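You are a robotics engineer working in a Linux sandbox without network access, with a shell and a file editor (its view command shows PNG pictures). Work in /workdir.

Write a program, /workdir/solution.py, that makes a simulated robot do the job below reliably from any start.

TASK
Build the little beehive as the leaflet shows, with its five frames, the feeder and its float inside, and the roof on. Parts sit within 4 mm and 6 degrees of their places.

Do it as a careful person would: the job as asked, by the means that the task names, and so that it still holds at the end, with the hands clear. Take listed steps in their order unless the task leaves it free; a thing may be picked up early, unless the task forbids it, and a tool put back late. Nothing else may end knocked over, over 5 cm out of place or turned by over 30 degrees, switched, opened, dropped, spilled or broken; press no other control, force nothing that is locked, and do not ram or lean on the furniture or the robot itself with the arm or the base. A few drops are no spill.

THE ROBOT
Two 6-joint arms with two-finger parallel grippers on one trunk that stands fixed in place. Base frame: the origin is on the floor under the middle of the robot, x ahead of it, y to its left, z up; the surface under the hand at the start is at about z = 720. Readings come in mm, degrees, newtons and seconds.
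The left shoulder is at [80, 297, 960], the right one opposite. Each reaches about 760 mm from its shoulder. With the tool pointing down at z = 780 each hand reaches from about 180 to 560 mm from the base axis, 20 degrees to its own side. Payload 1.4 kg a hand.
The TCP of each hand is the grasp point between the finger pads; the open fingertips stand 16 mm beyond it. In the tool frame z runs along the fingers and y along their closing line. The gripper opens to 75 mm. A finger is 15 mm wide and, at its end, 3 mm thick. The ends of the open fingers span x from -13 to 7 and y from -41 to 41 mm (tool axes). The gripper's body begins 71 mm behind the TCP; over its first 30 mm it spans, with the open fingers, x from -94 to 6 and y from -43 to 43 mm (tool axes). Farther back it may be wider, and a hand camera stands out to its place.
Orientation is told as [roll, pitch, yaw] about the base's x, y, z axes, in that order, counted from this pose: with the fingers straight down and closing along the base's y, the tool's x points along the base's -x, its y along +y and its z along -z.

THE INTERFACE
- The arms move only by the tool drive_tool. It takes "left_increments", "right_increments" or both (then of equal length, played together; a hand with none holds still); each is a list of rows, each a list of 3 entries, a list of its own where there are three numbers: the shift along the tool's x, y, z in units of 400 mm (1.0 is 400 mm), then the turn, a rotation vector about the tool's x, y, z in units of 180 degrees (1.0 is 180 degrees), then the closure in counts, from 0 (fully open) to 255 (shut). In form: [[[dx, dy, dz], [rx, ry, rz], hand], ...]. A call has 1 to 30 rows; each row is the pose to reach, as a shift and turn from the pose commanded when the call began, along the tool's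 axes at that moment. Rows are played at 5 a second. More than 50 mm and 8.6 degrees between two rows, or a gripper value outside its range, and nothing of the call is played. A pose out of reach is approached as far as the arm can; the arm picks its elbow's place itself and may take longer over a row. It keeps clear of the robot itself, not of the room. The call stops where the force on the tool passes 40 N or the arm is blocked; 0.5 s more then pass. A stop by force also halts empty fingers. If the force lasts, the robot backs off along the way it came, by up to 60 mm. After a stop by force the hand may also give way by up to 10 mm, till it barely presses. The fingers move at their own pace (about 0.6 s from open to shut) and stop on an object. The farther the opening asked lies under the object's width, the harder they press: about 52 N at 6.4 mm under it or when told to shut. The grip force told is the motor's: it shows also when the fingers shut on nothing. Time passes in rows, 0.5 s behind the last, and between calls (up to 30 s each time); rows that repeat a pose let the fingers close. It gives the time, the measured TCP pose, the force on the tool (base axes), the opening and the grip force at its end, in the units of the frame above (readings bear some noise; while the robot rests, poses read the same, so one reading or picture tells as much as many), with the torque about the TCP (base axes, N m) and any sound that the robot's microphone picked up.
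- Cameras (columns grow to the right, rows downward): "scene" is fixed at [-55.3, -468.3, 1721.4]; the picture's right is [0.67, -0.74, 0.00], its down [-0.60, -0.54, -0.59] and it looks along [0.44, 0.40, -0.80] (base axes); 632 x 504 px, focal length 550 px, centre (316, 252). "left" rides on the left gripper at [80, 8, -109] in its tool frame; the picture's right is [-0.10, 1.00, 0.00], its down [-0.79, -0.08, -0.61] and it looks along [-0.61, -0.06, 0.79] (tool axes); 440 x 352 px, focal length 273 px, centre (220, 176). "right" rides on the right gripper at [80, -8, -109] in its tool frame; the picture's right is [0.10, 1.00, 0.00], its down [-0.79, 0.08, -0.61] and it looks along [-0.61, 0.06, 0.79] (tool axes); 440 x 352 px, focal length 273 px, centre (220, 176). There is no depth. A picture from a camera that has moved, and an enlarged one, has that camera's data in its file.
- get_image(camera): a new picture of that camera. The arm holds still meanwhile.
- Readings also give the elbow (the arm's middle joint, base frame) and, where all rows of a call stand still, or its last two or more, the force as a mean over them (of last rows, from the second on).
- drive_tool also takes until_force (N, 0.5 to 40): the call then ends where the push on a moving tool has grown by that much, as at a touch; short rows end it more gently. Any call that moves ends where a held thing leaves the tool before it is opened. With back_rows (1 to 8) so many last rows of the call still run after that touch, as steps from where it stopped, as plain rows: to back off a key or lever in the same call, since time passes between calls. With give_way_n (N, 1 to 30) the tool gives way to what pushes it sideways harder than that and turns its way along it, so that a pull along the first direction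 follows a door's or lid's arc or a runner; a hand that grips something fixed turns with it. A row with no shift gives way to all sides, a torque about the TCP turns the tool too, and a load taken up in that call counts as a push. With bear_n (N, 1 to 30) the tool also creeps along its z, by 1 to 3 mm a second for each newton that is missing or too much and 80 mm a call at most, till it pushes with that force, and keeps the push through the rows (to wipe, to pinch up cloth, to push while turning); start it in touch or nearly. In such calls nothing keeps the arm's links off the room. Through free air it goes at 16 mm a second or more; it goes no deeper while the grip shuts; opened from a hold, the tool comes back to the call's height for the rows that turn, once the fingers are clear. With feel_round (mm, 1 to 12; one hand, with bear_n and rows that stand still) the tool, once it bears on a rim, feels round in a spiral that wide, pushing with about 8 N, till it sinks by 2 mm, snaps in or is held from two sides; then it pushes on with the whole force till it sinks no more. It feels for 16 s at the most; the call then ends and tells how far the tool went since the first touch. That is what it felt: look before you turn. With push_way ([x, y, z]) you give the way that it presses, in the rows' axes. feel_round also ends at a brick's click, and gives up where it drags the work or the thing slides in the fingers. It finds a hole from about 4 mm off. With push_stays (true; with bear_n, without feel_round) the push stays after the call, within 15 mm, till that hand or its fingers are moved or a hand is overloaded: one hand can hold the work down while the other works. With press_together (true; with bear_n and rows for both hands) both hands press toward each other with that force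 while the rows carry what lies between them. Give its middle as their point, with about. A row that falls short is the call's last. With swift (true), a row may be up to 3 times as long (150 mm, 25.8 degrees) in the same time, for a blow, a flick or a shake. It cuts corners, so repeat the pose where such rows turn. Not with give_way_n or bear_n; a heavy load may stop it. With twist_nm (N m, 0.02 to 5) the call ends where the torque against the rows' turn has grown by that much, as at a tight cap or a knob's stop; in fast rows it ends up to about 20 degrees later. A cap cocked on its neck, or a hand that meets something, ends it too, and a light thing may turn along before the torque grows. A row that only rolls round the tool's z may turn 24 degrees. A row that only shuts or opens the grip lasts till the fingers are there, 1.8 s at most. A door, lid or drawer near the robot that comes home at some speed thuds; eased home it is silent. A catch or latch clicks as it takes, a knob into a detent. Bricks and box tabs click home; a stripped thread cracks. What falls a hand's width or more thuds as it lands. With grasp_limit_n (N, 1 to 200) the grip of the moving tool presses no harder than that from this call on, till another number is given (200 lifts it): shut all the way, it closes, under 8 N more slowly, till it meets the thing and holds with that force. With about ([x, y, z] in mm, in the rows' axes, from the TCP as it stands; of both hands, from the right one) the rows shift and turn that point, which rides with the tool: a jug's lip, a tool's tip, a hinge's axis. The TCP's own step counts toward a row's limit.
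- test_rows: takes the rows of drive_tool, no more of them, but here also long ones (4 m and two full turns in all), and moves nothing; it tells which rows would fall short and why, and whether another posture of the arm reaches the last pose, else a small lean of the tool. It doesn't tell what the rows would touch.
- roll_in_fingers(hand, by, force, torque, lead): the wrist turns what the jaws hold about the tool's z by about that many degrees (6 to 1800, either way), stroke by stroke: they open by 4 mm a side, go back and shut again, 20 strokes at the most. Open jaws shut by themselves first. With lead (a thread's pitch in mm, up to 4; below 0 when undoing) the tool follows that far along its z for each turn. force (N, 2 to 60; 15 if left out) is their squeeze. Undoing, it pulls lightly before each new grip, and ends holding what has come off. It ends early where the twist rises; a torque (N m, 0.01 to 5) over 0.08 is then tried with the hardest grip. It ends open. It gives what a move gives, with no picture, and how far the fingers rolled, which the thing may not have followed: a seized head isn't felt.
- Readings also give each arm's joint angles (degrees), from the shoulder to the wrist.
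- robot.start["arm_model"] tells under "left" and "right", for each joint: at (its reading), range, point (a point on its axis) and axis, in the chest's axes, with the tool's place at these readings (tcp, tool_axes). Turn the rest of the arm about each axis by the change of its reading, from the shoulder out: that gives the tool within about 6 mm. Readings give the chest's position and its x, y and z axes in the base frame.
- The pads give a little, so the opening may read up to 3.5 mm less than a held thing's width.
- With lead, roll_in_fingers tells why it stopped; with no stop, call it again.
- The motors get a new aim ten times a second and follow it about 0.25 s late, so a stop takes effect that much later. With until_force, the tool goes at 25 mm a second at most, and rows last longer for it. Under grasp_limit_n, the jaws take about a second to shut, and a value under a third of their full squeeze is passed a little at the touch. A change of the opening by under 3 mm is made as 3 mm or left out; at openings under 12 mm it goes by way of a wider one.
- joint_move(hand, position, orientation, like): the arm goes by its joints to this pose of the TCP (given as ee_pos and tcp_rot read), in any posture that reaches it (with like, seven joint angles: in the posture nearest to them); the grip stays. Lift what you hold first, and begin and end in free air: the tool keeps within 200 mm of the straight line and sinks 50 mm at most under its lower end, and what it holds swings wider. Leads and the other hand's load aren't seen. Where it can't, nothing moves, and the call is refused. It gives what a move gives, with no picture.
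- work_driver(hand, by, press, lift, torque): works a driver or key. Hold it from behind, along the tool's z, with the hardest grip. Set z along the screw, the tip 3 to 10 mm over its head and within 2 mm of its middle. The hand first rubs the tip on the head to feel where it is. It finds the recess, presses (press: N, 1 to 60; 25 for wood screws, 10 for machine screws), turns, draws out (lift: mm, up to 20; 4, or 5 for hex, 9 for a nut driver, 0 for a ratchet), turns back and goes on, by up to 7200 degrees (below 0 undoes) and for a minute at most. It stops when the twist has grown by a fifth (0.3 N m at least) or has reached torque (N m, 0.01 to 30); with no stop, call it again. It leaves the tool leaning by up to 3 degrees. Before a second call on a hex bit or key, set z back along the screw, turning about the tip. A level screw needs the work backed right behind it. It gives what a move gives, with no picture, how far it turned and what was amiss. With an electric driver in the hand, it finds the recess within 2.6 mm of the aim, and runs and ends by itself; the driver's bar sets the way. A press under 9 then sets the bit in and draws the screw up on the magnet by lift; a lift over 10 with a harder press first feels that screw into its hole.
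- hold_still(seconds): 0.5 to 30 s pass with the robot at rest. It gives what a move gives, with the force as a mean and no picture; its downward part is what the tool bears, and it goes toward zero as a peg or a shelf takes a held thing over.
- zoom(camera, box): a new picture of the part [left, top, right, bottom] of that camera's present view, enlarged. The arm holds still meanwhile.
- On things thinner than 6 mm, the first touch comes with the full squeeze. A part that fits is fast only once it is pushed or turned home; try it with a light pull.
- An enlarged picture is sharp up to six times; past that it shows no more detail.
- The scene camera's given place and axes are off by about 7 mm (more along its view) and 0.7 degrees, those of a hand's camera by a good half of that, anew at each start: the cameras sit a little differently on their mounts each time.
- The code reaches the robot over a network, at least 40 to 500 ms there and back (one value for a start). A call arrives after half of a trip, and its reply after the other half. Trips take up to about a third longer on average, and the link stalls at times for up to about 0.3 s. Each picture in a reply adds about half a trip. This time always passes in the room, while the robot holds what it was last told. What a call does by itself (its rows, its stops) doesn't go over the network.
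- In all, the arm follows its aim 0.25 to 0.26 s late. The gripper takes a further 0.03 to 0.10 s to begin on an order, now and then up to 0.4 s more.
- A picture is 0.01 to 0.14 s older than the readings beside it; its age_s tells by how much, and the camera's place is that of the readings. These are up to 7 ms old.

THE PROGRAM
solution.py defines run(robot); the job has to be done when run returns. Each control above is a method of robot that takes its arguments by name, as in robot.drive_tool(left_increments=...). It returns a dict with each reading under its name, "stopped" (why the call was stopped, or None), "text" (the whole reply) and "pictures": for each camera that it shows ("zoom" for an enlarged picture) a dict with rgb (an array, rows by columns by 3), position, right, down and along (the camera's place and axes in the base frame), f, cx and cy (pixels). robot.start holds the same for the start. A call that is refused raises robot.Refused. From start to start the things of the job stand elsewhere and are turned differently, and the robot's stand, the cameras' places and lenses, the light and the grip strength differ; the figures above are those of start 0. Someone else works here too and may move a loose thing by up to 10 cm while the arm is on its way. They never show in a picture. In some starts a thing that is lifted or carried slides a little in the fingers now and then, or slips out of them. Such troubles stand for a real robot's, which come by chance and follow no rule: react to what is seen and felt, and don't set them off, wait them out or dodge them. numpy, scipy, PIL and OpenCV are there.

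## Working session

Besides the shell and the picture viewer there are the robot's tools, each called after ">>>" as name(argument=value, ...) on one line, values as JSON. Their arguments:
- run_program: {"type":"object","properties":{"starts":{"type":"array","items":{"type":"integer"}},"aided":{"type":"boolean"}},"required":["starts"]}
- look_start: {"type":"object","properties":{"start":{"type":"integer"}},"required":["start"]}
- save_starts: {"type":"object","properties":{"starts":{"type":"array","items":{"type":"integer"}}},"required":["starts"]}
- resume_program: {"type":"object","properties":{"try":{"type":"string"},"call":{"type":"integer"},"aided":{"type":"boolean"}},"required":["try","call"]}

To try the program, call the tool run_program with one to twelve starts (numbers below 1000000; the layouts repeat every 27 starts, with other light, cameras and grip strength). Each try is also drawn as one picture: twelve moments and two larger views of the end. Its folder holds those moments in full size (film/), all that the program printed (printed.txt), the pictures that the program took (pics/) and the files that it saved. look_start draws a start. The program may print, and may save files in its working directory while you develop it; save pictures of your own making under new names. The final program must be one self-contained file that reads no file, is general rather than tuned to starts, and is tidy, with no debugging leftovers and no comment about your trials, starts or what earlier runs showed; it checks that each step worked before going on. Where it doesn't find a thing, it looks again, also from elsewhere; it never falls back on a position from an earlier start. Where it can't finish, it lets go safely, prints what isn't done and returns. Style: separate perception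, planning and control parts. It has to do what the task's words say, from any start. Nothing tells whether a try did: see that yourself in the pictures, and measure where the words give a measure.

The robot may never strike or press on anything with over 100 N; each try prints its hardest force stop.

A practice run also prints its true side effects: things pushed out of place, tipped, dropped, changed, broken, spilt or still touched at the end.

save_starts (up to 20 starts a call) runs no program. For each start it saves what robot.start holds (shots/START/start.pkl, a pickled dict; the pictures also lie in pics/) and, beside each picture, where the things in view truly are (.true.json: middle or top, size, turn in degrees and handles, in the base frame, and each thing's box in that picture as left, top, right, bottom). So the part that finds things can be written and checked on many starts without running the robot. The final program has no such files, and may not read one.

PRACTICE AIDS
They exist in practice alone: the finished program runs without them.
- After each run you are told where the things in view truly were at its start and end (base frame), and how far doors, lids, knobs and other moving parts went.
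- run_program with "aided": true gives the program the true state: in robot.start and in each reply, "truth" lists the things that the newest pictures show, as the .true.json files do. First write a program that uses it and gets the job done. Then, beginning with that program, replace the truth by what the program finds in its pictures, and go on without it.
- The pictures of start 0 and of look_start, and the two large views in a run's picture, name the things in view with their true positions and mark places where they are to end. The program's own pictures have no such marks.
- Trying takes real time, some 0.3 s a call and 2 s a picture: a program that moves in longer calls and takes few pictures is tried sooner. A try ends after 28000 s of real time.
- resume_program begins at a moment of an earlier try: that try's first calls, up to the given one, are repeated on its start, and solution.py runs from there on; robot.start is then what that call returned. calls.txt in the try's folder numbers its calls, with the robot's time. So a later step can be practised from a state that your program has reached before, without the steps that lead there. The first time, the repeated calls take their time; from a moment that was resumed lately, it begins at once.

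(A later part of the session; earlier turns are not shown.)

```bash
cd /workdir; cat src/mc_build.py
```

```text
from mb_handle import *

# ======================================================================================
# Control 4: the job
# ======================================================================================


class Builder:
    def __init__(self, robot):
        self.belief = Belief(robot.start)
        self.eyes = Eyes(robot, self.belief)
        self.hands = {side: Hand(robot, self.belief, side) for side in SIDES}
        self.scout = Scout(self.belief, self.eyes, self.hands)
        self.handler = Handler(self.belief, self.eyes, self.scout)
        self.things, self.floor = self.belief.things, self.belief.things["floor"]
        self.placed = {}  # for each part in the hive: its place, the way round that it was set in
        self.origin = None  # the parent and local pose of the part last taken
        self.failed = []  # the transfers that came to nothing in this step
        self.shunned = {step.name: [] for step in STEPS}

    # ---- setting a part in

    def target(self, step, pose):
        """Where a pose of the plan (hive axes) truly lies, given how the guides of this step sit in the hive."""
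        if not step.guides:
            return self.floor.pose @ pose
        plans = np.array([self.placed[name] for name in step.guides])
        actual = [inv(self.floor.pose) @ self.things[name].pose @ inv(plan) for name, plan in zip(step.guides, plans)]
        if len(actual) == 1:
            return self.floor.pose @ actual[0] @ pose
        lugs = np.array([[pose[0, 3], plan[1, 3], pose[2, 3]] for plan in plans])
        back, front = (moved(T, lug) - lug for T, lug in zip(actual, lugs))
        skew = np.arctan2(front[0] - back[0], lugs[0, 1] - lugs[1, 1]) / DEG
        return self.floor.pose @ shift(*(back + front) * (0.5, 0, 0.5)) @ pose @ turn("z", skew)

    def offset(self, step):
        """How far (mm, degrees) a part is from its place."""
        thing = self.things[step.name]
        if step.name not in self.placed or thing.lost or self.floor not in thing.line:
            return np.inf, np.inf
        place, middle = self.floor.pose @ self.placed[step.name], shift(*thing.shape.middle)
        if step.name == "cork":
            return gap(place @ middle, thing.pose @ middle)[0], np.arccos(min(thing.pose[2, 2], 1)) / DEG
        distance, angle = gap(place @ middle, thing.pose @ middle)
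        return distance, angle - 4 * (KIND[step.name] == "runner")  # a runner leans in its slot till the frames hang on it

    def plan(self, step):
        thing = self.things[step.name]
        spins = step.spins
        if self.floor in thing.line:
            spins = np.array([min(spins, key=lambda spin: gap(self.floor.pose @ step.entry @ spin, thing.pose)[1])])
        plan = plan_transfer(self.belief, thing, step.grips, self.floor.pose @ step.entry @ spins, np.zeros(len(spins)), step.stroke, self.failed)
        return plan, plan and spins[plan.target]

    def take(self, thing, plan, stage=None):
        """Has the other hand make way, and takes a thing as planned."""
        way = plan.way[::max(1, len(plan.way) // 8)] + plan.way[-1:]
        keep_off = [part for tool in way for part in arm_shapes(plan.side, tool, 40) + [(thing.shape, tool @ inv(plan.held))]]
        self.handler.clear_for(plan.side, keep_off, stage)
        self.origin = thing.parent, thing.local
        self.failed.append(plan)
        self.handler.take(self.hands[plan.side], thing, plan)
        if stage is not None and self.handler.watcher is None:
            self.handler.clear_for(plan.side, keep_off, stage)

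    def right_block(self, hand):
        """Pushes the top of the leaning block toward the wall with the shut fingertips, so that it drops home."""
        tips = inv(self.floor.pose) @ hand.pose @ shift(0, 0, 16)

        def at(y, z):
            return self.floor.pose @ shift(-tips[0, 3], y - tips[1, 3], z - tips[2, 3]) @ tips @ shift(0, 0, -16)

        hand.grip(0)
        hand.move((at(-115, 62), hand.SLOW))
        hand.learn(0.7)
        hand.move((at(-115, 60), hand.SLOW), (at(-113, 42), hand.SLOW), (at(-99, 42), hand.CREEP), (at(-108, 44), hand.CREEP),
                  (at(-112, 85), hand.SLOW), jolt=0.1)

    def check_place(self, hand, step, released):
        """Looks whether a part has come to rest in its seat, or where it was let go (hive axes)."""
        thing, play = self.things[step.name], spread(*PLAY[KIND[step.name]])
        parent = self.things[step.guides[0]] if len(step.guides) == 1 and step.name != "roof" else self.floor
        seat = self.target(step, self.placed[step.name])
        seat = seat @ step_within(twist_of(inv(seat) @ self.floor.pose @ released), play)
        self.eyes.loosen(self.floor, 0.1)
        self.handler.refind(hand, thing, [(parent, inv(parent.pose) @ seat, play), (self.floor, released, spread(2, 3))])
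        log("placed", tw(inv(self.floor.pose @ self.placed[step.name]) @ thing.pose))

    def install(self, step):
        thing = self.things[step.name]
        plan, spin = self.plan(step)
        if plan is None:
            self.shunned[step.name].append(self.floor.pose)
            raise NoWay(f"no way to bring the {step.name} to its place")
        for name in self.placed:
            self.belief.loosen(self.things[name], 0.4 * spread(*PLAY[KIND[name]]))
        log("plan", step.name, plan.side, plan.grip)
        hand = self.hands[plan.side]
        berth = Berth(self.floor, lambda: self.target(step, step.entry) @ spin, step.stroke, step.rims, step.entry is step.place)
        moments = [lifted(berth.entry(), rim) for rim, _ in step.rims[:1]] + [berth.entry()]
        self.take(thing, plan, Stage(self.belief, plan.side, thing, plan.held, moments, step.grips.width))
        self.handler.set_down(hand, berth)
        self.handler.let_go(hand, self.floor, 5 if KIND[step.name] in ("runner", "entrance block") else 10)
        self.placed[step.name], released = step.place @ spin, thing.local
        if step.name != "entrance block":
            return self.check_place(hand, step, released)
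        for _ in range(3):
            self.right_block(hand)
            self.check_place(hand, step, released)
            if not 4 < self.offset(step)[1] < 35:
                return

    # ---- making room

    def set_aside(self, step, path):
        thing, grips = self.things[step.name], ROUGH_GRIPS[step.name]
        spots, costs = spots_aside(self.belief, step, path)
        plan = plan_transfer(self.belief, thing, grips, spots, costs, HOVER, self.failed)
        if plan is None:
            self.shunned[step.name].append(self.floor.pose)
            raise NoWay(f"no way to set the {step.name} aside")
        log("aside", step.name, plan.side, plan.grip, spots[plan.target][:2, 3])
        self.take(thing, plan)
        self.handler.set_on_bench(self.hands[plan.side], spots[plan.target], grips.opening - grips.width)
        self.failed.pop()

    def slide(self, step, path):
        """Slides the hive along a path to a step's site, with a new grip wherever the arm's reach ends."""
        while len(path) > 1:
            plan = plan_slide(self.belief, path)
            if plan is None:
                self.shunned[step.name].append(path[-1])
                raise NoWay("no way to slide the hive")
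            side, handle, grips, grasp, reach = plan
            hand = self.hands[side]
            self.handler.clear_for(side, ())
            self.handler.grasp(hand, handle, inv(handle.pose) @ self.floor.pose @ grasp, grips)
            grasp = inv(self.floor.pose) @ hand.pose
            hand.move(*((T @ grasp, (8, 2.5)) for T in path[1:reach]), jolt=0.1)
            self.handler.stand(self.floor, hand.pose @ inv(grasp), 0.6)
            for name in self.placed:
                self.belief.loosen(self.things[name], spread(*PLAY[KIND[name]]))
            hand.grip(grips.opening)
            hand.rise(HOVER)
            self.handler.sight(hand, self.floor)
            log("slid", handle.name, tw(inv(path[reach - 1]) @ self.floor.pose))
            path = path[reach - 1:]

    def is_easy(self, step):
        plan = self.plan(step)[0]
        return plan is not None and self.belief.arms[plan.side].slack(np.array(plan.way[-2:])).min() > 6

    def prepare(self, steps):
        """Moves the hive and small parts as needed for the first of these steps and those after it."""
        if steps[0].name in (STEPS[0].name, "crown board") or not self.is_easy(steps[0]):
            path, aside = Sites(self.belief, self.shunned).choose(steps)
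            log("site", len(path), np.r_[path[-1][:2, 3], yaw_of(path[-1])], [a.name for a in aside])
            for step in steps:
                if self.things[step.name] in aside:
                    self.set_aside(step, path)
            self.slide(steps[0], path)
            if steps[0].name in ROUGH_GRIPS and not self.is_easy(steps[0]):
                self.set_aside(steps[0], self.floor.pose[None])

    # ---- when something goes wrong

    def put_back(self, hand):
        """Returns the load to where it was taken from."""
        thing, (parent, local) = hand.load, self.origin
        if parent is None:
            return self.handler.set_on_bench(hand, local, 14)
        if parent.name not in RACKS:
            raise Trouble(f"no place to put the {thing.name} down")
        slot, depth = shift(0, local[1, 3], RACK_SEAT) @ turn("z", 180 * (local[0, 0] < 0)), parent.shape.bounds[1, 2] - RACK_SEAT
        self.handler.set_down(hand, Berth(parent, lambda: parent.pose @ slot, depth + 16, [(depth, 1)]))
        self.handler.let_go(hand, parent, 10)

    def find_dropped(self, hand):
        thing, hand.load = hand.load, None
        self.belief.attach(thing, None)
        hand.rise(20)
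        parent, local = self.origin
        guesses = [(parent, local @ tilt, spread(3, 3)) for tilt in (np.eye(4), shift(0, 0, 6) @ turn("y", 6), shift(0, 0, 6) @ turn("y", -6))]
        if thing.name in STEP and np.linalg.norm((thing.pose - self.floor.pose)[:2, 3]) < 130:
            step = STEP[thing.name]
            place = step.place @ min(step.spins, key=lambda spin: gap(self.floor.pose @ step.place @ spin, thing.pose)[1])
            self.placed[step.name] = place
            guesses = [(self.floor, shift(0, 0, height) @ place, spread(3, 3)) for height in [0] + [rim for rim, _ in step.rims]] + guesses
        self.belief.put(thing, *guesses[0])
        self.handler.refind(hand, thing, guesses)
        log("NOTE refound", thing.name, thing.parent and thing.parent.name, tw(thing.local))

    def recover(self, trouble):
        """Leaves both hands empty and clear, and every part found."""
        for hand in self.hands.values():
            if hand.load is not None and not isinstance(trouble, Dropped):
                try:
                    self.put_back(hand)
                except Dropped:
                    self.find_dropped(hand)
            elif hand.load is not None:
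                self.find_dropped(hand)
            elif hand.pose[2, 3] < TABLE + POST_TOP + 20:
                if hand.closure == 255 and hand.opening > 2:
                    hand.grip(hand.opening + 10)
                hand.rise(HOVER)
                hand.learn(1.0)

    # ---- the steps in their order

    def do(self, step):
        """Sets a part in, again and again if need be, till it is seen to sit in its place."""
        self.failed = []
        for attempt in range(7):
            distance, angle = self.offset(step)
            if distance < (step.within if attempt < 3 else 3.8) and angle < 4.8:
                return
            try:
                if self.floor not in self.things[step.name].line:
                    self.prepare([later for later in STEPS[STEPS.index(step):] if self.floor not in self.things[later.name].line])
                self.install(step)
                self.failed.clear()
            except Trouble as trouble:
                print(trouble)
                if isinstance(trouble, (Moved, Dropped)):
                    del self.failed[-1:]
                self.recover(trouble)
        distance, angle = self.offset(step)
        if distance > 6 or angle > 9:
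            raise Trouble(f"the {step.name} isn't in its place")
        print(f"the {step.name} stays {distance:.1f} mm and {angle:.1f} degrees from its place")

    def build(self):
        self.scout.survey()
        for step in ORDER:
            self.do(step)

    def leave(self):
        """Leaves both hands empty and clear of the work, as far as that can be done."""
        for side, hand in self.hands.items():
            try:
                if hand.load is not None:
                    self.handler.lay_down(hand)
                hand.rise(HOVER)
                self.scout.park(side)
            except Trouble as trouble:
                print(trouble)


def run(robot):
    builder = Builder(robot)
    try:
        builder.build()
        print("the hive is built")
    except Trouble as trouble:
        print(f"giving up, {trouble}; not done:", ", ".join(step.name for step in STEPS if builder.offset(step)[0] > 4))
    builder.leave()
```

```bash
cd /workdir; cat src/mb_handle.py
```

```text
from ma_scout import *

# ======================================================================================
# Control 3: handling a part. One hand works while the other one's camera watches.
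# ======================================================================================


class Moved(Trouble):
    """A thing isn't where it was when the plan was made."""


class Jammed(Trouble):
    """The load has caught on something."""


class Berth:
    """Where a load is let go. Entry gives that pose as the belief now has it; base is the thing that takes the load.

    Stroke and rims are as in a step. A load that doesn't rest there goes the last of its way by itself.
    """

    def __init__(self, base, entry, stroke, rims=(), rests=True):
        self.base, self.entry, self.stroke, self.rims, self.rests = base, entry, stroke, rims, rests

    def above(self, height):
        return self.entry() @ shift(0, 0, height)

    def heights(self, thing):
        """How far the thing's corners are above where they will be at the entry."""
        return (thing.corners - moved(self.entry(), thing.shape.corners))[:, 2]


def surrounds(thing, margin):
    return np.concatenate([thing.corners + offset for offset in ((margin, margin, 0), (-margin, -margin, 0), (margin, -margin, -margin), (-margin, margin, 0))])


class Handler:
    def __init__(self, belief, eyes, scout):
        self.belief, self.eyes, self.scout = belief, eyes, scout
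        self.watcher = None

    # ---- looking

    def pictures(self, hand, thing, thorough=False):
        """Pictures of a thing from the working hand and from aside."""
        cameras = [self.watcher] * bool(self.watcher) + ["scene"] * (thorough or thing.name in SMALL or not self.watcher)
        return [self.eyes.take(hand.side)] + [self.eyes.take(camera, surrounds(thing, 35)) for camera in cameras]

    def look(self, hand, berth, unrest=0.0, thorough=False):
        """Looks at the load and its berth, each of which may have moved by this share of a slip or a nudge."""
        shaky = [thing for thing in (hand.load, berth.base) if thing is not None and thing.name not in RACKS]
        for thing in shaky:
            self.eyes.loosen(thing, unrest)
        return self.eyes.explain(self.pictures(hand, hand.load, thorough), shaky)

    def seek(self, root, picture):
        """Finds a thing that has been moved on the bench."""
        self.belief.lose(root)
        if not self.eyes.find(picture, root):
            self.watcher = None
            self.scout.locate([root])

    def sight(self, hand, thing):
        """Makes sure that a thing which stands on the bench, or rides on one that does, is still where it was."""
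        root, before, tool = thing.line[-1], thing.pose, hand.pose
        loose = [root] * (root.name not in RACKS)
        if loose:
            self.eyes.loosen(root, 0.25)
        picture = self.eyes.take(hand.side)
        if self.eyes.explain([picture], loose).denies(self.belief.family(root)) and loose:
            self.seek(root, picture)
        if (np.array(gap(before, thing.pose)) > (15, 8)).any() or gap(tool, hand.pose)[0] > 15:
            raise Moved(f"the {root.name} has been moved")

    # ---- sharing the room

    def clear_for(self, side, keep_off, stage=None):
        """Gets the other hand out of the way of these shapes, to watch the stage if there is one."""
        other, self.watcher = other_side(side), None
        for last_try in (False, True):
            try:
                if stage is None:
                    self.scout.park(other)
                elif self.scout.watch(other, stage, keep_off):
                    self.watcher = other
                return
            except NoWay:
                if last_try:
                    raise
                self.scout.park(side)

    def travel(self, hand, goal):
        """Goes by a clear way; the other hand leaves if it is what bars the way."""
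        try:
            hand.travel(goal)
        except NoWay:
            self.clear_for(hand.side, ())
            hand.travel(goal)

    # ---- taking

    def reach(self, hand, thing, tool, grips):
        """Brings the open fingers around a thing; the tool's pose is given in the thing's axes."""
        hand.grip(grips.opening)
        self.travel(hand, grips.back(thing.pose @ tool, HOVER))
        self.sight(hand, thing)
        hand.move((grips.back(thing.pose @ tool, 25), hand.SLOW))
        hand.learn(0.6)
        for _ in range(3):
            goal = thing.pose @ tool
            hand.move((grips.back(goal, 7), hand.SLOW), (goal, hand.CREEP))
            off = np.array(gap(hand.pose, goal))
            if (off < (7, 4)).all():
                hand.learn(0.5)
            self.eyes.look(hand.side)
            off = np.array(gap(hand.pose, thing.pose @ tool))
            log("reach", thing.name, tw(inv(thing.pose @ tool) @ hand.pose))
            if (off < (1.7, 1.5)).all():
                return
        if (off > (4.5, 4)).any():
            raise Trouble(f"the {hand.side} hand can't get at the {thing.name}")

    def grasp(self, hand, thing, tool, grips):
        self.reach(hand, thing, tool, grips)
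        hand.grip(0)
        if not -3.6 < hand.opening - grips.width < 2.5:
            hand.grip(grips.opening)
            raise Trouble(f"the fingers didn't shut on the {thing.name}")

    def take(self, hand, thing, plan):
        """Grips a thing and lifts it clear."""
        self.grasp(hand, thing, plan.open, plan.grips)
        self.belief.attach(thing, hand.model)
        hand.load, hand.hold = thing, hand.opening
        pads, skew = plan.held @ shift(0, 0, 10), gap(plan.open, plan.held)[1]
        self.belief.loosen(thing, spread(np.array([0.7, 1.5, 0.7]) + skew / 8, np.array([1, 0.7, 1]) + skew / 4), pads)
        self.belief.observe(thing, hand.model, inv(plan.held), spread((np.inf, 0.3, np.inf), (0.4, np.inf, 0.3)), pads)
        low, high = plan.grips.back(hand.pose, 10), plan.grips.back(hand.pose, HOVER)
        hand.move((low, hand.CREEP), (plan.sidestep @ low, hand.SLOW), (plan.sidestep @ high, hand.SLOW), jolt=0.1)
        self.eyes.look(hand.side, [thing])
        log("in hand", hand.opening, tw(inv(plan.held) @ inv(thing.local)))

    def let_go(self, hand, parent, leeway):
        """Opens the fingers by this much and draws them off."""
        thing, hand.load = hand.load, None
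        self.belief.attach(thing, parent)
        hand.grip(hand.hold + leeway)
        hand.move(*zip(way_off(hand.pose), (hand.CREEP, hand.SLOW)), jolt=0.1)
        hand.learn(0.8)

    # ---- setting down

    def align(self, hand, berth, height, tolerance):
        """Brings the load straight above its entry, always coming from above so that the joints' friction acts alike."""
        thing = hand.load
        foot = thing.shape.corners[::2] if thing.shape.bounds[1, 2] > 100 else thing.shape.corners
        for share in (0.6, 0.45, 0.35, 0.35, 0.35):
            if not hand.lower(lifted(berth.entry(), height) @ inv(thing.local)):
                raise Jammed(f"the {thing.name} has caught on something")
            hand.learn(share)
            self.look(hand, berth)
            goal = lifted(berth.entry(), height)
            off = moved(thing.pose, foot) - moved(goal, foot)
            log("align", tw(inv(goal) @ thing.pose), "%.2f" % self.belief.doubt(thing, berth.base))
            if np.abs(off[:, :2] @ goal[:2, :2]).max() < tolerance and np.abs(off[:, 2]).max() < 2.2:
                return

    def pass_rim(self, hand, berth, rim, tolerance):
        """Gets the load past a narrow opening: straight if it will go, else by feeling round."""
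        thing = hand.load
        for feel in (False, True, True):
            self.align(hand, berth, rim + 3, tolerance)
            hand.move((lifted(berth.entry(), max(rim - 7, -0.5)) @ inv(thing.local), hand.CREEP), jolt=0.1)
            self.look(hand, berth, 0.1)
            log("pushed", tw(inv(berth.entry()) @ thing.pose))
            if feel and berth.heights(thing).max() >= rim - 2.8:
                hand.bear(5, feel=3)
                self.look(hand, berth, 0.1)
                log("felt", tw(inv(berth.entry()) @ thing.pose))
            if berth.heights(thing).max() < rim - 2.8:
                return
        raise Jammed(f"the {thing.name} won't go in")

    def seat(self, hand, berth):
        """Sets the load down on its seat, pressing only if it doesn't get there by itself."""
        thing = hand.load
        if berth.heights(thing).min() > 12:
            self.align(hand, berth, 4, 1.0)
        hand.move((lifted(berth.entry(), -1.5) @ inv(thing.local), hand.CREEP), jolt=0.1)
        for force in (5, 9, 14, 0):
            self.look(hand, berth, 0.1)
            log("down", tw(inv(berth.entry()) @ thing.pose))
            if berth.heights(thing).mean() < 2:
                return
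            if force:
                hand.bear(force, feel=3 if force > 5 else None)
        raise Jammed(f"the {thing.name} won't go home")

    def hover(self, hand, berth):
        """Holds the load still above its entry and makes sure of where both are."""
        thing = hand.load
        for _ in range(3):
            tools = np.array([berth.above(berth.stroke), berth.entry()]) @ inv(thing.local)
            if hand.model.slack(tools).min() < 0:
                raise NoWay(f"the {hand.side} hand can't reach the {thing.name}'s place as it holds it")
            self.travel(hand, tools[0])
            hand.move((tools[0] @ thing.local @ shift(0, 0, -4) @ inv(thing.local), hand.CREEP))
            hand.learn(0.6)
            fit = self.look(hand, berth, 0.25, thorough=True)
            if berth.base is not None and berth.base.name not in RACKS and fit.denies(self.belief.family(berth.base)):
                self.seek(berth.base, fit.pictures[0])
            if gap(thing.pose, berth.above(berth.stroke))[0] < 20:
                return
        raise Trouble(f"the {thing.name}'s place keeps moving")

    def set_down(self, hand, berth):
        """Brings the load to where it can be let go."""
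        thing = hand.load
        for last_try in (False, False, True):
            self.hover(hand, berth)
            try:
                for rim, tolerance in berth.rims:
                    self.pass_rim(hand, berth, rim, tolerance)
                if berth.rests:
                    self.seat(hand, berth)
                elif not berth.rims:
                    self.align(hand, berth, 0, 0.8)
                return
            except Jammed as trouble:
                hand.rise(berth.stroke - berth.heights(thing).mean())
                if last_try:
                    raise
                print(trouble)

    def stand(self, thing, pose, doubt):
        """The thing stands on the bench at about this pose."""
        self.belief.put(thing, None, on_table(*pose[:2, 3], yaw_of(pose)), doubt * self.eyes.NUDGE + spread((0, 0, 0.1), (0.03, 0.03, 0)))

    def set_on_bench(self, hand, spot, leeway):
        thing = hand.load
        self.travel(hand, lifted(spot, HOVER) @ inv(thing.local))
        self.eyes.look(hand.side, [thing])
        hand.move((lifted(spot, 6) @ inv(thing.local), hand.SLOW))
        hand.learn(0.7)
        hand.move((lifted(spot, 6) @ inv(thing.local), hand.SLOW), (lifted(spot, -2) @ inv(thing.local), hand.CREEP), jolt=0.1)
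        self.let_go(hand, None, leeway)
        self.stand(thing, thing.pose, 0.4)
        self.sight(hand, thing)

    def lay_down(self, hand):
        """Lowers the load onto whatever is under it, and lets it go."""
        hand.move((lifted(hand.pose, TABLE - 3 - hand.load.corners[:, 2].min()), hand.SLOW), until_force=8)
        self.let_go(hand, None, 14)

    # ---- finding a part that has left the fingers

    def refind(self, hand, thing, guesses):
        """Finds a part at one of these guesses, looking from elsewhere if need be."""
        near = guesses[0][1] if guesses[0][0] is None else guesses[0][0].pose @ guesses[0][1]
        middle = moved(near, thing.shape.middle)
        for elevation, aside in ((None, 0), (80, 0), (55, 60), (55, -60)):
            if elevation is not None:
                self.belief.put(thing, *guesses[0])
                self.clear_for(hand.side, ())
                hand.grip(75)
                self.scout.turn_to(hand.side, middle, 300, elevation, bearing_from(hand.side, middle) + aside)
            share, count = self.eyes.choose(self.pictures(hand, thing, thorough=True), thing, guesses)
            if share > 0.42 and count >= 10:
                return
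        self.belief.lose(thing)
        if thing.name not in LOOSE:
            raise Trouble(f"can't find the {thing.name}")
        self.scout.locate([thing])
```

```bash
cd /workdir; cat src/m8_site.py src/m7_steps.py
```

```text
from m7_steps import *

# ======================================================================================
# Planning 3: where the hive should stand. No one site suits both arms for every step,
# so the hive is slid on the bench when the steps to come are easier elsewhere.
# ======================================================================================

OUTLINE = np.array([T[:2, 3] for a, b in itertools.pairwise(
    [(-117, 87), (117, 87), (117, -87), (70, -87), (70, -125), (-70, -125), (-70, -87), (-117, -87), (-117, 87)])
    for T in between(shift(*a), shift(*b), 10, 1)])
HAND_CORNERS = np.array([(x, y, z) for x, half, z in ((-94, 44, -62), (9, 44, -62), (-94, 44, -105), (9, 44, -105),
                                                       (-150, 36, -130), (-150, 36, -200), (102, 24, -103))
                         for y in (-half, half)], float)


def ground_distance(points, thing):
    """Distance on the table from points to a thing's outline, below zero inside."""
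    T, (low, high) = thing.pose, thing.shape.bounds[:, :2]
    local = (points - T[:2, 3]) @ T[:2, :2]
    x, y = np.moveaxis(np.maximum(low - local, local - high), -1, 0)
    return np.hypot(np.maximum(x, 0), np.maximum(y, 0)) + np.minimum(np.maximum(x, y), 0)


def bench_limits(belief):
    """Least and greatest x at which something may stand."""
    x = belief.things["runner rack"].pose[0, 3]
    return max(PLATFORM_FRONT + 10, x + BENCH_FRONT), x + BACKDROP.low[0, 0]


def bystanders(belief, but):
    return [thing for thing in belief.known() if thing.parent is None and thing is not but and thing.shape is not PLATFORM]


class Sites:
    """A grid of poses to which the hive could be slid; the first is where it stands.

    Shunned gives, for each part, the sites at which no way was found for it.
    """

    MARGIN, MOVE_COST, LATER_MOVE_COST, ASIDE_COST = 6.0, 0.7, 2.5, 0.8

    def __init__(self, belief, shunned):
        self.belief, self.shunned = belief, shunned
        floor = belief.things["floor"]
        near, far = bench_limits(belief)
        x, y = floor.pose[:2, 3]
        xs = np.arange(min(np.ceil((near + 60 - x) / 15), 0), max((far - 80 - x) / 15, 0) + 0.1)
        cells = np.array(sorted(itertools.product(xs, range(-32, 33), range(36)), key=any), int)
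        poses = on_table(x + 15 * cells[:, 0], y + 10 * cells[:, 1], yaw_of(floor.pose) + 10 * cells[:, 2])
        large = [thing for thing in bystanders(belief, floor) if thing.name not in SMALL]
        roomy = np.min([ground_distance(poses[:, :2, 3], thing) for thing in large], axis=0) > 80
        cells, poses = cells[roomy], poses[roomy]
        outlines = OUTLINE @ poses[:, :2, :2].transpose(0, 2, 1) + poses[:, None, :2, 3]
        rooms = [ground_distance(outlines, thing).min(1) for thing in large]
        rooms += [outlines[..., 0].min(1) - max(PLATFORM_FRONT + 10, near - 30), far - outlines[..., 0].max(1)]
        free = np.all([room >= min(self.MARGIN, room[0]) for room in rooms], axis=0)
        self.cells, self.poses, self.room = cells[free], poses[free], np.min(rooms, axis=0)[free]
        self.small = {thing: ground_distance(outlines[free], thing).min(1) for thing in bystanders(belief, floor) if thing.name in SMALL}

    def _ways(self, staying):
        """Cost of the way to each site past these small things, and each site's forerunner on it."""
        index = {cell: k for k, cell in enumerate(map(tuple, self.cells))
                 if all(self.small[thing][k] >= min(10, self.small[thing][0]) for thing in staying)}
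        moves = [move for move in itertools.product((-1, 0, 1), repeat=3) if move > (0, 0, 0)]
        links = [(k, index[cell], np.linalg.norm([15 * dx, 10 * dy, 20 * da])) for (x, y, a), k in index.items()
                 for dx, dy, da in moves for cell in [(x + dx, y + dy, (a + da) % 36)] if cell in index]
        a, b, length = np.array(links + [(0, 0, 0)]).T
        a, b = a.astype(int), b.astype(int)
        tightness = 1 + (np.maximum(22 - np.min([self.room] + [self.small[thing] for thing in staying], axis=0), 0) / 10) ** 2
        graph = sparse.coo_matrix((length * (tightness[a] + tightness[b]) / 2000, (a, b)), (len(self.cells),) * 2)
        return csgraph.dijkstra(graph, directed=False, indices=0, return_predecessors=True)

    def _leaves_room(self, thing, grips, chosen):
        """For each site and each of the chosen grips: whether the hand gets at the thing past the hive."""
        hand, room = hand_points(grips.opening)[::7], np.ones((len(self.poses), len(chosen)), bool)
        for k, tool in enumerate(thing.pose @ grips.open[chosen]):
            points = np.r_[moved(tool, hand), moved(grips.back(tool, HOVER), hand)]
            points = points[points[:, 2] < TABLE + POST_TOP + (35 if thing.name in ("cork", "roof") else 12), :2]
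            near = np.linalg.norm(self.poses[:, :2, 3] - tool[:2, 3], axis=1) < 310
            local = np.abs((points - self.poses[near, None, :2, 3]) @ self.poses[near, :2, :2])
            room[near, k] = ((local[..., 0] > 125) | (local[..., 1] > 95)).all(1)
        return room

    def _ease_of_placing(self, step, side, chosen):
        """For each site and each of the chosen grips: the slack at the part's entry, with the best spin."""
        obstacles = surroundings(self.belief) + TRUNK[:1]
        if step.name == "entrance block":
            obstacles += [(thing.shape, thing.pose) for thing in self.belief.known() if thing.line[-1].name == "frame rack"]
        best = np.full((len(self.poses), len(chosen)), -np.inf)
        for spin, fitting in zip(step.spins, step.fitting):
            entries, grasps = (self.poses @ step.entry @ spin)[:, None], step.grips.held[chosen]
            slack = np.where(fitting[chosen], slack_at(self.belief.arms[side], entries, grasps, step.stroke), -np.inf)
            site, grip = np.nonzero(slack > np.maximum(best, 0))
            goals = entries[site, 0] @ grasps[grip]
            corners = HAND_CORNERS @ goals[:, :3, :3].transpose(0, 2, 1) + goals[:, None, :3, 3]
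            corners[..., :2] += SWAY * entries[site, :, :2, 2]
            for shape, T in obstacles:
                local = moved(inv(T), corners)
                near = np.nonzero(((local > shape.bounds[0] - 12) & (local < shape.bounds[1] + 12)).all(2).any(1))[0]
                hit = near[((local[near, :, None] > shape.low - 12) & (local[near, :, None] < shape.high + 12)).all(3).any((1, 2))]
                slack[site[hit], grip[hit]] = -np.inf
            best = np.maximum(best, slack)
        return best

    def _strains(self, step, gone):
        """How awkward a step is at each site (0 if easy, about 1 if just possible): as its part lies, and if it is set aside now."""
        belief, thing, grips = self.belief, self.belief.things[step.name], step.grips
        direct, aside, fetchable = np.zeros((3, len(self.poses)))
        for side, free, slack, costs in grasps_at_hand(belief, thing, grips, gone):
            kept = np.argsort(costs - ease(slack))[:50]
            eases = ease(np.minimum(slack[kept], self._ease_of_placing(step, side, free[kept]))) - 0.5 * costs[kept]
            direct = np.maximum(direct, np.where(self._leaves_room(thing, grips, free[kept]), eases, 0).max(1))
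        if thing.name in SMALL or (thing.name in ROUGH_GRIPS and direct.max() < 3):
            rough = ROUGH_GRIPS[thing.name]
            for side, free, _, _ in grasps_at_hand(belief, thing, rough, gone):
                plain = np.argsort(grips.costs)[:36]
                aside = np.maximum(aside, (ease(self._ease_of_placing(step, side, plain)) - 0.5 * grips.costs[plain]).max(1))
                fetchable += self._leaves_room(thing, rough, free[::1 + len(free) // 60]).any(1)
        wanted = min(10.0, max(direct.max(), aside.max()))
        direct, aside = (np.where(best > min(3.0, 0.7 * wanted), (np.maximum(wanted - best, 0) / 7) ** 2, 50.0) for best in (direct, aside))
        shunned = np.zeros(len(self.poses), bool)
        for k, site in enumerate(self.shunned[step.name]):
            shunned |= np.linalg.norm((self.poses - site)[:, :2] @ [[90, 0], [0, 0], [0, 0], [0, 1]], axis=(1, 2)) < 30 + 15 * k
        at_hand = thing in self.small and not shunned[0] and any(grasps_at_hand(belief, thing, ROUGH_GRIPS[thing.name]))
        return np.minimum(direct, aside + self.ASIDE_COST + 50 * (fetchable == 0)) + 50 * shunned, aside + 50 * (not at_hand)

    def choose(self, steps):
        """The poses along which to slide the hive before these steps, and the small things to set aside first."""
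        things = [self.belief.things[step.name] for step in steps]
        hive = self.belief.family(self.belief.things["floor"])
        strains = [self._strains(step, hive + things[:k]) for k, step in enumerate(steps)]
        plans = []
        for aside in itertools.chain(*(itertools.combinations(self.small, count) for count in range(len(self.small) + 1))):
            cost, forerunner = self._ways([thing for thing in self.small if thing not in aside])
            later = np.zeros(len(self.poses))
            for thing, strain in zip(things[::-1], strains[::-1]):
                here = strain[thing in aside] + later
                later = np.minimum(here, (here + 0.5 * cost).min() + self.LATER_MOVE_COST * (4 if thing.name in ("cork", "roof") else 1))
            cost = cost + here + self.MOVE_COST * (cost > 0) + self.ASIDE_COST * len(aside)
            plans.append((cost.min(), cost.argmin(), forerunner, aside))
        _, site, forerunner, aside = min(plans, key=lambda plan: plan[0])
        path = [site]
        while path[0]:
            path.insert(0, forerunner[path[0]])
        return self.poses[path], aside


def plan_slide(belief, path):
    """The hand, the part that it grips, its grips and the grasp (hive axes) that go farthest along the path, and how far."""
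    floor = belief.things["floor"]
    family = belief.family(floor)
    posts = [shift(x * END_WALL_X, y * LONG_WALL_Y, POST_TOP - 26) for x in (-1, 1) for y in (-1, 1)]
    handles = [(floor, Grips(21.6, 44, posts, yaws=range(0, 360, 90), leans=(-10, 0, 10, 20, 30)))]
    handles += [(thing, Grips(10, 22, [shift(0, 0, 99)], (0, -30, 30))) for thing in family if "wall" in thing.name]
    handles += [(thing, STEP[thing.name].grips) for thing in family if thing.name == "crown board"]
    options = []
    for (thing, grips), (side, arm) in itertools.product(handles, belief.arms.items()):
        grasps = inv(floor.pose) @ thing.pose @ grips.held
        slack = np.minimum.accumulate(slack_over(arm, path[:, None] @ grasps, HOVER))
        for grasp, cost, left in zip(grasps, grips.costs, slack.T):
            reach = int((left > 4).sum())
            if reach > 1:
                cost += 12 * (thing.name in ("back wall", "front wall", "crown board"))  # these would shift in their seats
                options.append((3 * reach + ease(left[reach - 1]) - cost, side, thing, grips, grasp, reach))
    for _, side, thing, grips, grasp, reach in sorted(options, key=lambda option: -option[0]):
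        if Space(belief, side, grips.opening).alone().room(floor.pose @ grasp, 3) > 1.5:
            space = Space(belief, side, grips.opening, ignore=family).alone()
            if all(space.room(T @ grasp, 12) > 10 for T in path[1:reach]):
                return side, thing, grips, grasp, reach
    return None


def spots_aside(belief, step, path):
    """Free poses on the bench for a part, clear of the hive's path, and their costs: least where its step is easiest."""
    thing, grips = belief.things[step.name], step.grips
    near, far = bench_limits(belief)
    x, y, yaw = (g.ravel() for g in np.meshgrid(np.arange(near + 40, far, 25), np.arange(-800, 801, 25), np.arange(0, 180, 45)))
    poses = on_table(x, y, yaw + yaw_of(thing.pose))
    outline = SKIN[thing.shape][::7, :2] @ poses[:, :2, :2].transpose(0, 2, 1) + poses[:, None, :2, 3]
    others = [other for other in bystanders(belief, thing) if other.name != "floor"]
    room = np.min([ground_distance(outline, other).min(1) for other in others], axis=0)
    off_path = np.linalg.norm(poses[:, None, :2, 3] - path[:, :2, 3], axis=2) - np.linalg.norm(OUTLINE, axis=1).max() - thing.shape.bounds[1, 0]
    free = (room > 20) & (off_path.min(1) > 15) & (outline[..., 0].min(1) > near + 20) & (outline[..., 0].max(1) < far + 60)
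    poses, room, off_site = poses[free], room[free], off_path[free, -1]
    merit = np.zeros(len(poses))
    for arm in belief.arms.values():
        placing = np.where(step.fitting, slack_at(arm, (path[-1] @ step.entry @ step.spins)[:, None], grips.held, step.stroke), 0).max(0)
        picking = slack_over(arm, poses[:, None] @ grips.held, HOVER)
        merit = np.maximum(merit, ease(np.minimum(picking, np.maximum(placing, 3))).max(1) / 12 + 0.5 * (picking > 8).mean(1))
    x, way = poses[:, 0, 3], np.linalg.norm(poses[:, :2, 3] - thing.pose[:2, 3], axis=1)
    merit += (np.minimum(room, 120) + np.minimum(off_site, 110) + np.minimum(far - x, 140)) / 150 + np.minimum(x, 290) / 100
    costs = 25 * (way / 700 + 0.3 * (way < 40) - merit)
    best = np.argsort(costs)[:600]
    return poses[best], costs[best]
from m6_plan import *

# ======================================================================================
# Planning 2: the leaflet's steps, and which hand takes a part how
# ======================================================================================


class Grips:
    """Ways to hold a thing, as tool poses in its axes, each with a cost in degrees of slack.

    With a skew the open hand comes in rolled and turned by that much, and the thing yields as the fingers shut.
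    With slant the hand comes and leaves along its fingers, else from straight above.
    """

    def __init__(self, width, opening, spots, offsets=(0,), yaws=(0, 180), leans=(-20, -10, 0, 8, 16, 24, 32, 40),
                 rolls=(0,), turns=(0,), slant=False):
        self.width, self.opening, self.shut, self.slant = width, opening, width - 1.4, slant
        ways = list(itertools.product(spots, offsets, yaws, leans, itertools.product(rolls, turns)))
        tips = DOWN @ shift(0, 0, -16)
        self.held = np.array([spot @ shift(offset) @ turn("z", yaw) @ turn("y", -lean) @ tips for spot, offset, yaw, lean, _ in ways])
        self.open = np.array([spot @ shift(offset) @ turn("z", yaw + skew[1]) @ turn("x", skew[0]) @ turn("y", -lean) @ tips
                              for spot, offset, yaw, lean, skew in ways])
        self.costs = np.array([0.06 * abs(offset) + 0.05 * abs(lean) + 0.4 * abs(skew[0]) + 0.2 * abs(skew[1]) for _, offset, _, lean, skew in ways])

    def back(self, tool, distance):
        return tool @ shift(0, 0, -distance) if self.slant else lifted(tool, distance)


class Step:
    """A part, its place in the hive's axes, and its way in.

    The part comes down from stroke above its entry, where it is let go. Rims are the heights above the entry
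    at which it meets a narrow opening, each with how exactly it must stand there; guides are the parts that make up
    that opening. A part that ends farther from its place than within is set in again.
    """

    def __init__(self, name, grips, place, stroke, rims, guides=(), entry=None, spins=(0, 180), within=3.3):
        self.name, self.grips, self.place, self.stroke, self.rims, self.guides = name, grips, place, stroke, rims, guides
        self.entry, self.spins, self.within = place if entry is None else entry, turn("z", spins), within

    def fitting(self):
        """For each spin and grip: whether the hand has room in the hive as built so far."""
        built = [(SHAPES["floor"], np.eye(4))] + [(SHAPES[KIND[step.name]], step.place) for step in STEPS[:STEPS.index(self)]]
        hand = hand_points(self.grips.shut)
        return np.array([[clearance(moved(self.entry @ spin @ tool, hand), built, 2) > -0.8 for tool in self.grips.held] for spin in self.spins])


def leaflet():
    across, back = turn("z", 90), turn("z", 180)
    end_wall = Grips(10, 28, [shift(0, 0, 95)], (0, -20, 20))
    long_wall = Grips(10, 28, [shift(0, 0, 96)], (0, -25, 25, -50, 50))
    steps = [Step(f"end wall {k + 1}", end_wall, shift(x, 0, FLOOR_TOP) @ across, 125, [(WALL_HEIGHT, 1)])
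             for k, x in enumerate((END_WALL_X, -END_WALL_X))]
    steps += [Step("back wall", long_wall, shift(0, LONG_WALL_Y, FLOOR_TOP), 125, [(WALL_HEIGHT, 1)], spins=[0], within=2.0),
              Step("front wall", long_wall, shift(0, -LONG_WALL_Y, FLOOR_TOP) @ back, 125, [(WALL_HEIGHT, 1)], spins=[0], within=2.0)]
    # There is no room for a finger between block and wall, so the block goes in leaning and rights itself.
    steps += [Step("entrance block", Grips(12, 32, [shift(0, 0, 21)], (0, -15, 15), leans=range(-32, 33, 8)), shift(0, -88.4, FLOOR_TOP),
                   25, [(6, 0.6)], entry=shift(0, -87.2, 26.8) @ turn("x", 26))]
    runner = Grips(3.8, 20, [shift(0, 0, 24)], (0, -30, 30), leans=(-16, -8, 0, 8, 16, 24, 32))
    for k, (wall, y) in enumerate((("back wall", LONG_WALL_Y - SLOT_Y), ("front wall", SLOT_Y - LONG_WALL_Y))):
        steps += [Step(f"runner {k + 1}", runner, shift(0, y, FLOOR_TOP + SLOT_BOTTOM), 47, [(LEDGE_TOP - SLOT_BOTTOM, 1)], [wall])]
    runners, hung = ("runner 1", "runner 2"), FLOOR_TOP + SLOT_BOTTOM + NOTCH_BOTTOM - LUG_BOTTOM
    hanging = [(FLOOR_TOP + LEDGE_TOP - hung, 2), (10, 1)]
    frame = Grips(14, 26, [shift(0, 0, 83)], (0, -15, 15))
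    steps += [Step(f"frame {k + 1}", frame, shift(30 * k - 75, 0, hung) @ across, 114, hanging, runners) for k in range(5)]
    steps += [Step("feeder", Grips(22, 34, [shift(0, 0, 80)], (0, -15, 15)), shift(75, 0, hung) @ across, 114, hanging, runners),
              Step("float", Grips(12, 32, [shift(0, 0, 6.5)], (0, -20, 20), leans=range(-32, 33, 8)), shift(75, 0, hung + 4) @ across,
                   28, [], ["feeder"], entry=shift(75, 0, hung + 90) @ across)]
    battens = [shift(x, 0, 16) @ across for x in (-50, 50)]
    steps += [Step("crown board", Grips(13.6, 34, battens, (0, -20, 20, -40, 40)), shift(0, 0, POST_TOP - 5), 20, [(5, 1)], within=2.2),
              Step("cork", Grips(34, 50, [shift(0, 0, 15.5)], yaws=range(0, 360, 30), leans=range(-24, 33, 8)), shift(0, 0, POST_TOP - 4.2),
                   40, [(10, 1)], ["crown board"], spins=range(0, 360, 90)),
              Step("roof", Grips(18, 38, [shift(0, 0, 54)]), shift(0, 0, 112.5), 52, [(23, 1.5)], ["crown board"])]
    return steps


STEPS = leaflet()
STEP = {step.name: step for step in STEPS}
# What hangs in the hive is checked again before the crown board covers it, and so is the board before the roof does.
ORDER = STEPS[:-3] + STEPS[7:-1] + [STEP["crown board"], STEP["roof"]]
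HOVER, LEAST_SLACK = 40.0, 2.0
SWAY = 45.0  # the hand needs room this far along a leaning part's axis, at the same height, to push the part upright

# Grips that need only bring a part to a better spot on the bench.
ROUGH_GRIPS = {
    "entrance block": Grips(12, 38, [shift(0, 0, 16)], (0, -28, 28), leans=range(-30, 31, 15), rolls=(0, -12, 12, -24, 24), turns=(0, -25, 25), slant=True),
    "float": Grips(12, 34, [shift(0, 0, 6.5)], (0, -20, 20, -38, 38), leans=range(-30, 31, 15), rolls=(0, -10, 10, -18, 18), turns=(0, -25, 25), slant=True),
    "cork": Grips(34, 48, [shift(0, 0, 14)], yaws=range(0, 360, 15), leans=range(-32, 41, 8), rolls=(0, -10, 10), slant=True),
    "crown board": Grips(13.6, 30, [shift(x, 0, z) @ turn("z", 90) for x in (-50, 50) for z in (17, 21)], (0, -45, 45), leans=(0, 20, 35),
                         rolls=(0, -13, 13, -26, 26), turns=(0, -15, 15)),
    "roof": Grips(18, 38, [shift(0, 0, z) for z in (55, 59)], leans=(0, 20, 35), rolls=(0, -10, 10, -20, 20), turns=(0, -15, 15)),
}


def slack_over(arm, tools, rise):
    """The slack that an arm has both at these tool poses and so far above them."""
    return np.minimum(arm.slack(tools), arm.slack(lifted(tools, rise)))


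def slack_at(arm, entries, grasps, stroke):
    """The slack that an arm has both at a part's entry and at the start of its stroke."""
    return np.minimum(arm.slack(entries @ grasps), arm.slack(entries @ shift(0, 0, stroke) @ grasps))


def ease(slack):
    """How easy a move is; slack beyond a dozen degrees adds little."""
    return np.minimum(slack, 12 + 0.2 * (slack - 12))


def grasps_at_hand(belief, thing, grips, gone=()):
    """For each hand that reaches the thing as it lies: which of the grips it can take, their slack and their cost."""
    for side, arm in belief.arms.items():
        tools = thing.pose @ grips.open
        slack = np.minimum(arm.slack(tools), arm.slack(grips.back(tools, HOVER)))
        cramped = thing.parent is not None and arm.slack(lifted(tools, thing.shape.bounds[1, 2] + 15)) < LEAST_SLACK
        space = Space(belief, side, grips.opening, ignore=gone).alone()
        ranked = [k for k in np.argsort(grips.costs - ease(slack)) if slack[k] > LEAST_SLACK]
        clear = (k for k in ranked if all(space.room(grips.back(tools[k], distance), 3) > 1.2 for distance in (0, HOVER, HOVER / 2)))
        free = list(itertools.islice(clear, 200))
        if free:
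            yield side, np.array(free), slack[free], (grips.costs + 2.0 * cramped)[free]


class Transfer:
    """A hand, its grip of a part, how it steps aside in lifting, which target it goes to, and the tool's way there."""

    def __init__(self, side, grips, grip, sidestep, target, way):
        self.side, self.grips, self.grip, self.sidestep, self.target, self.way = side, grips, grip, sidestep, target, way
        self.open, self.held = grips.open[grip], grips.held[grip]


def sidestep_for(belief, thing):
    """The least shift that takes a part, raised a little, out from under the platform."""
    skin = moved(lifted(thing.pose, 10), SKIN[thing.shape])
    others = [(other.shape, other.pose) for other in belief.known() if other is not thing]
    for far, bearing in itertools.product((0, 20, 40, 60, 85), (0, 45, -45, 90, -90)):
        offset = far * np.array([np.cos(bearing * DEG), np.sin(bearing * DEG), 0])
        if clearance(skin + offset + [0, 0, 90], TRUNK, 12) > 10 and (not far or clearance(skin + offset, others, 8) > 6):
            return shift(*offset)
    return np.eye(4)


def way_off(tool):
    """How the opened fingers are drawn off a part."""
    back = tool @ shift(0, 0, -10)
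    return back, lifted(back, HOVER - 10)


def has_room(belief, side, thing, grips, goal, sway):
    """Whether the hand fits where it lets a part go, if only just in the hive, and can leave."""
    tight = Space(belief, side, grips.shut, ignore=belief.family(thing)).alone()
    wide = Space(belief, side, grips.opening, ignore=belief.family(thing) + belief.family(belief.things["floor"])).alone()
    return all(tight.room(tool, 3) > -1.3 and all(wide.room(T, 6) > 4 for T in (lifted(tool, 5), *way_off(tool)))
               for tool in [goal] + [shift(*sway) @ goal] * bool(np.abs(sway).max() > 5))


def plan_transfer(belief, thing, grips, targets, target_costs, stroke, failed):
    """The easiest way to bring a thing down onto one of these poses (base frame), unlike the failed ones; or None."""
    options = []
    for side, free, slack, costs in grasps_at_hand(belief, thing, grips):
        for plan in failed:
            costs = costs + [6.0 * (plan.side == side and gap(plan.open, grips.open[grip])[1] < 13) for grip in free]
        both = np.minimum(slack, slack_at(belief.arms[side], targets[:, None], grips.held[free], stroke))
        merit = np.where(both > LEAST_SLACK, ease(both) - costs - target_costs[:, None], -np.inf)
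        options += [(merit[target, k], side, free[k], target) for target in range(len(targets))
                    for k in np.argsort(-merit[target])[:max(3, 200 // len(targets))] if merit[target, k] > -np.inf]
    sidestep = sidestep_for(belief, thing)
    for _, side, grip, target in sorted(options, key=lambda option: -option[0])[:500]:
        start, goal = thing.pose @ grips.open[grip], targets[target] @ grips.held[grip]
        raised, hover = sidestep @ grips.back(start, HOVER), targets[target] @ shift(0, 0, stroke) @ grips.held[grip]
        if belief.arms[side].slack(raised) > 0 and has_room(belief, side, thing, grips, goal, SWAY * targets[target, :2, 2]):
            way = Space(belief, side, grips.width, thing, grips.held[grip]).alone().route(raised, hover)
            if way is not None:
                return Transfer(side, grips, grip, sidestep, target, [start, raised] + way + [goal])
    return None
```

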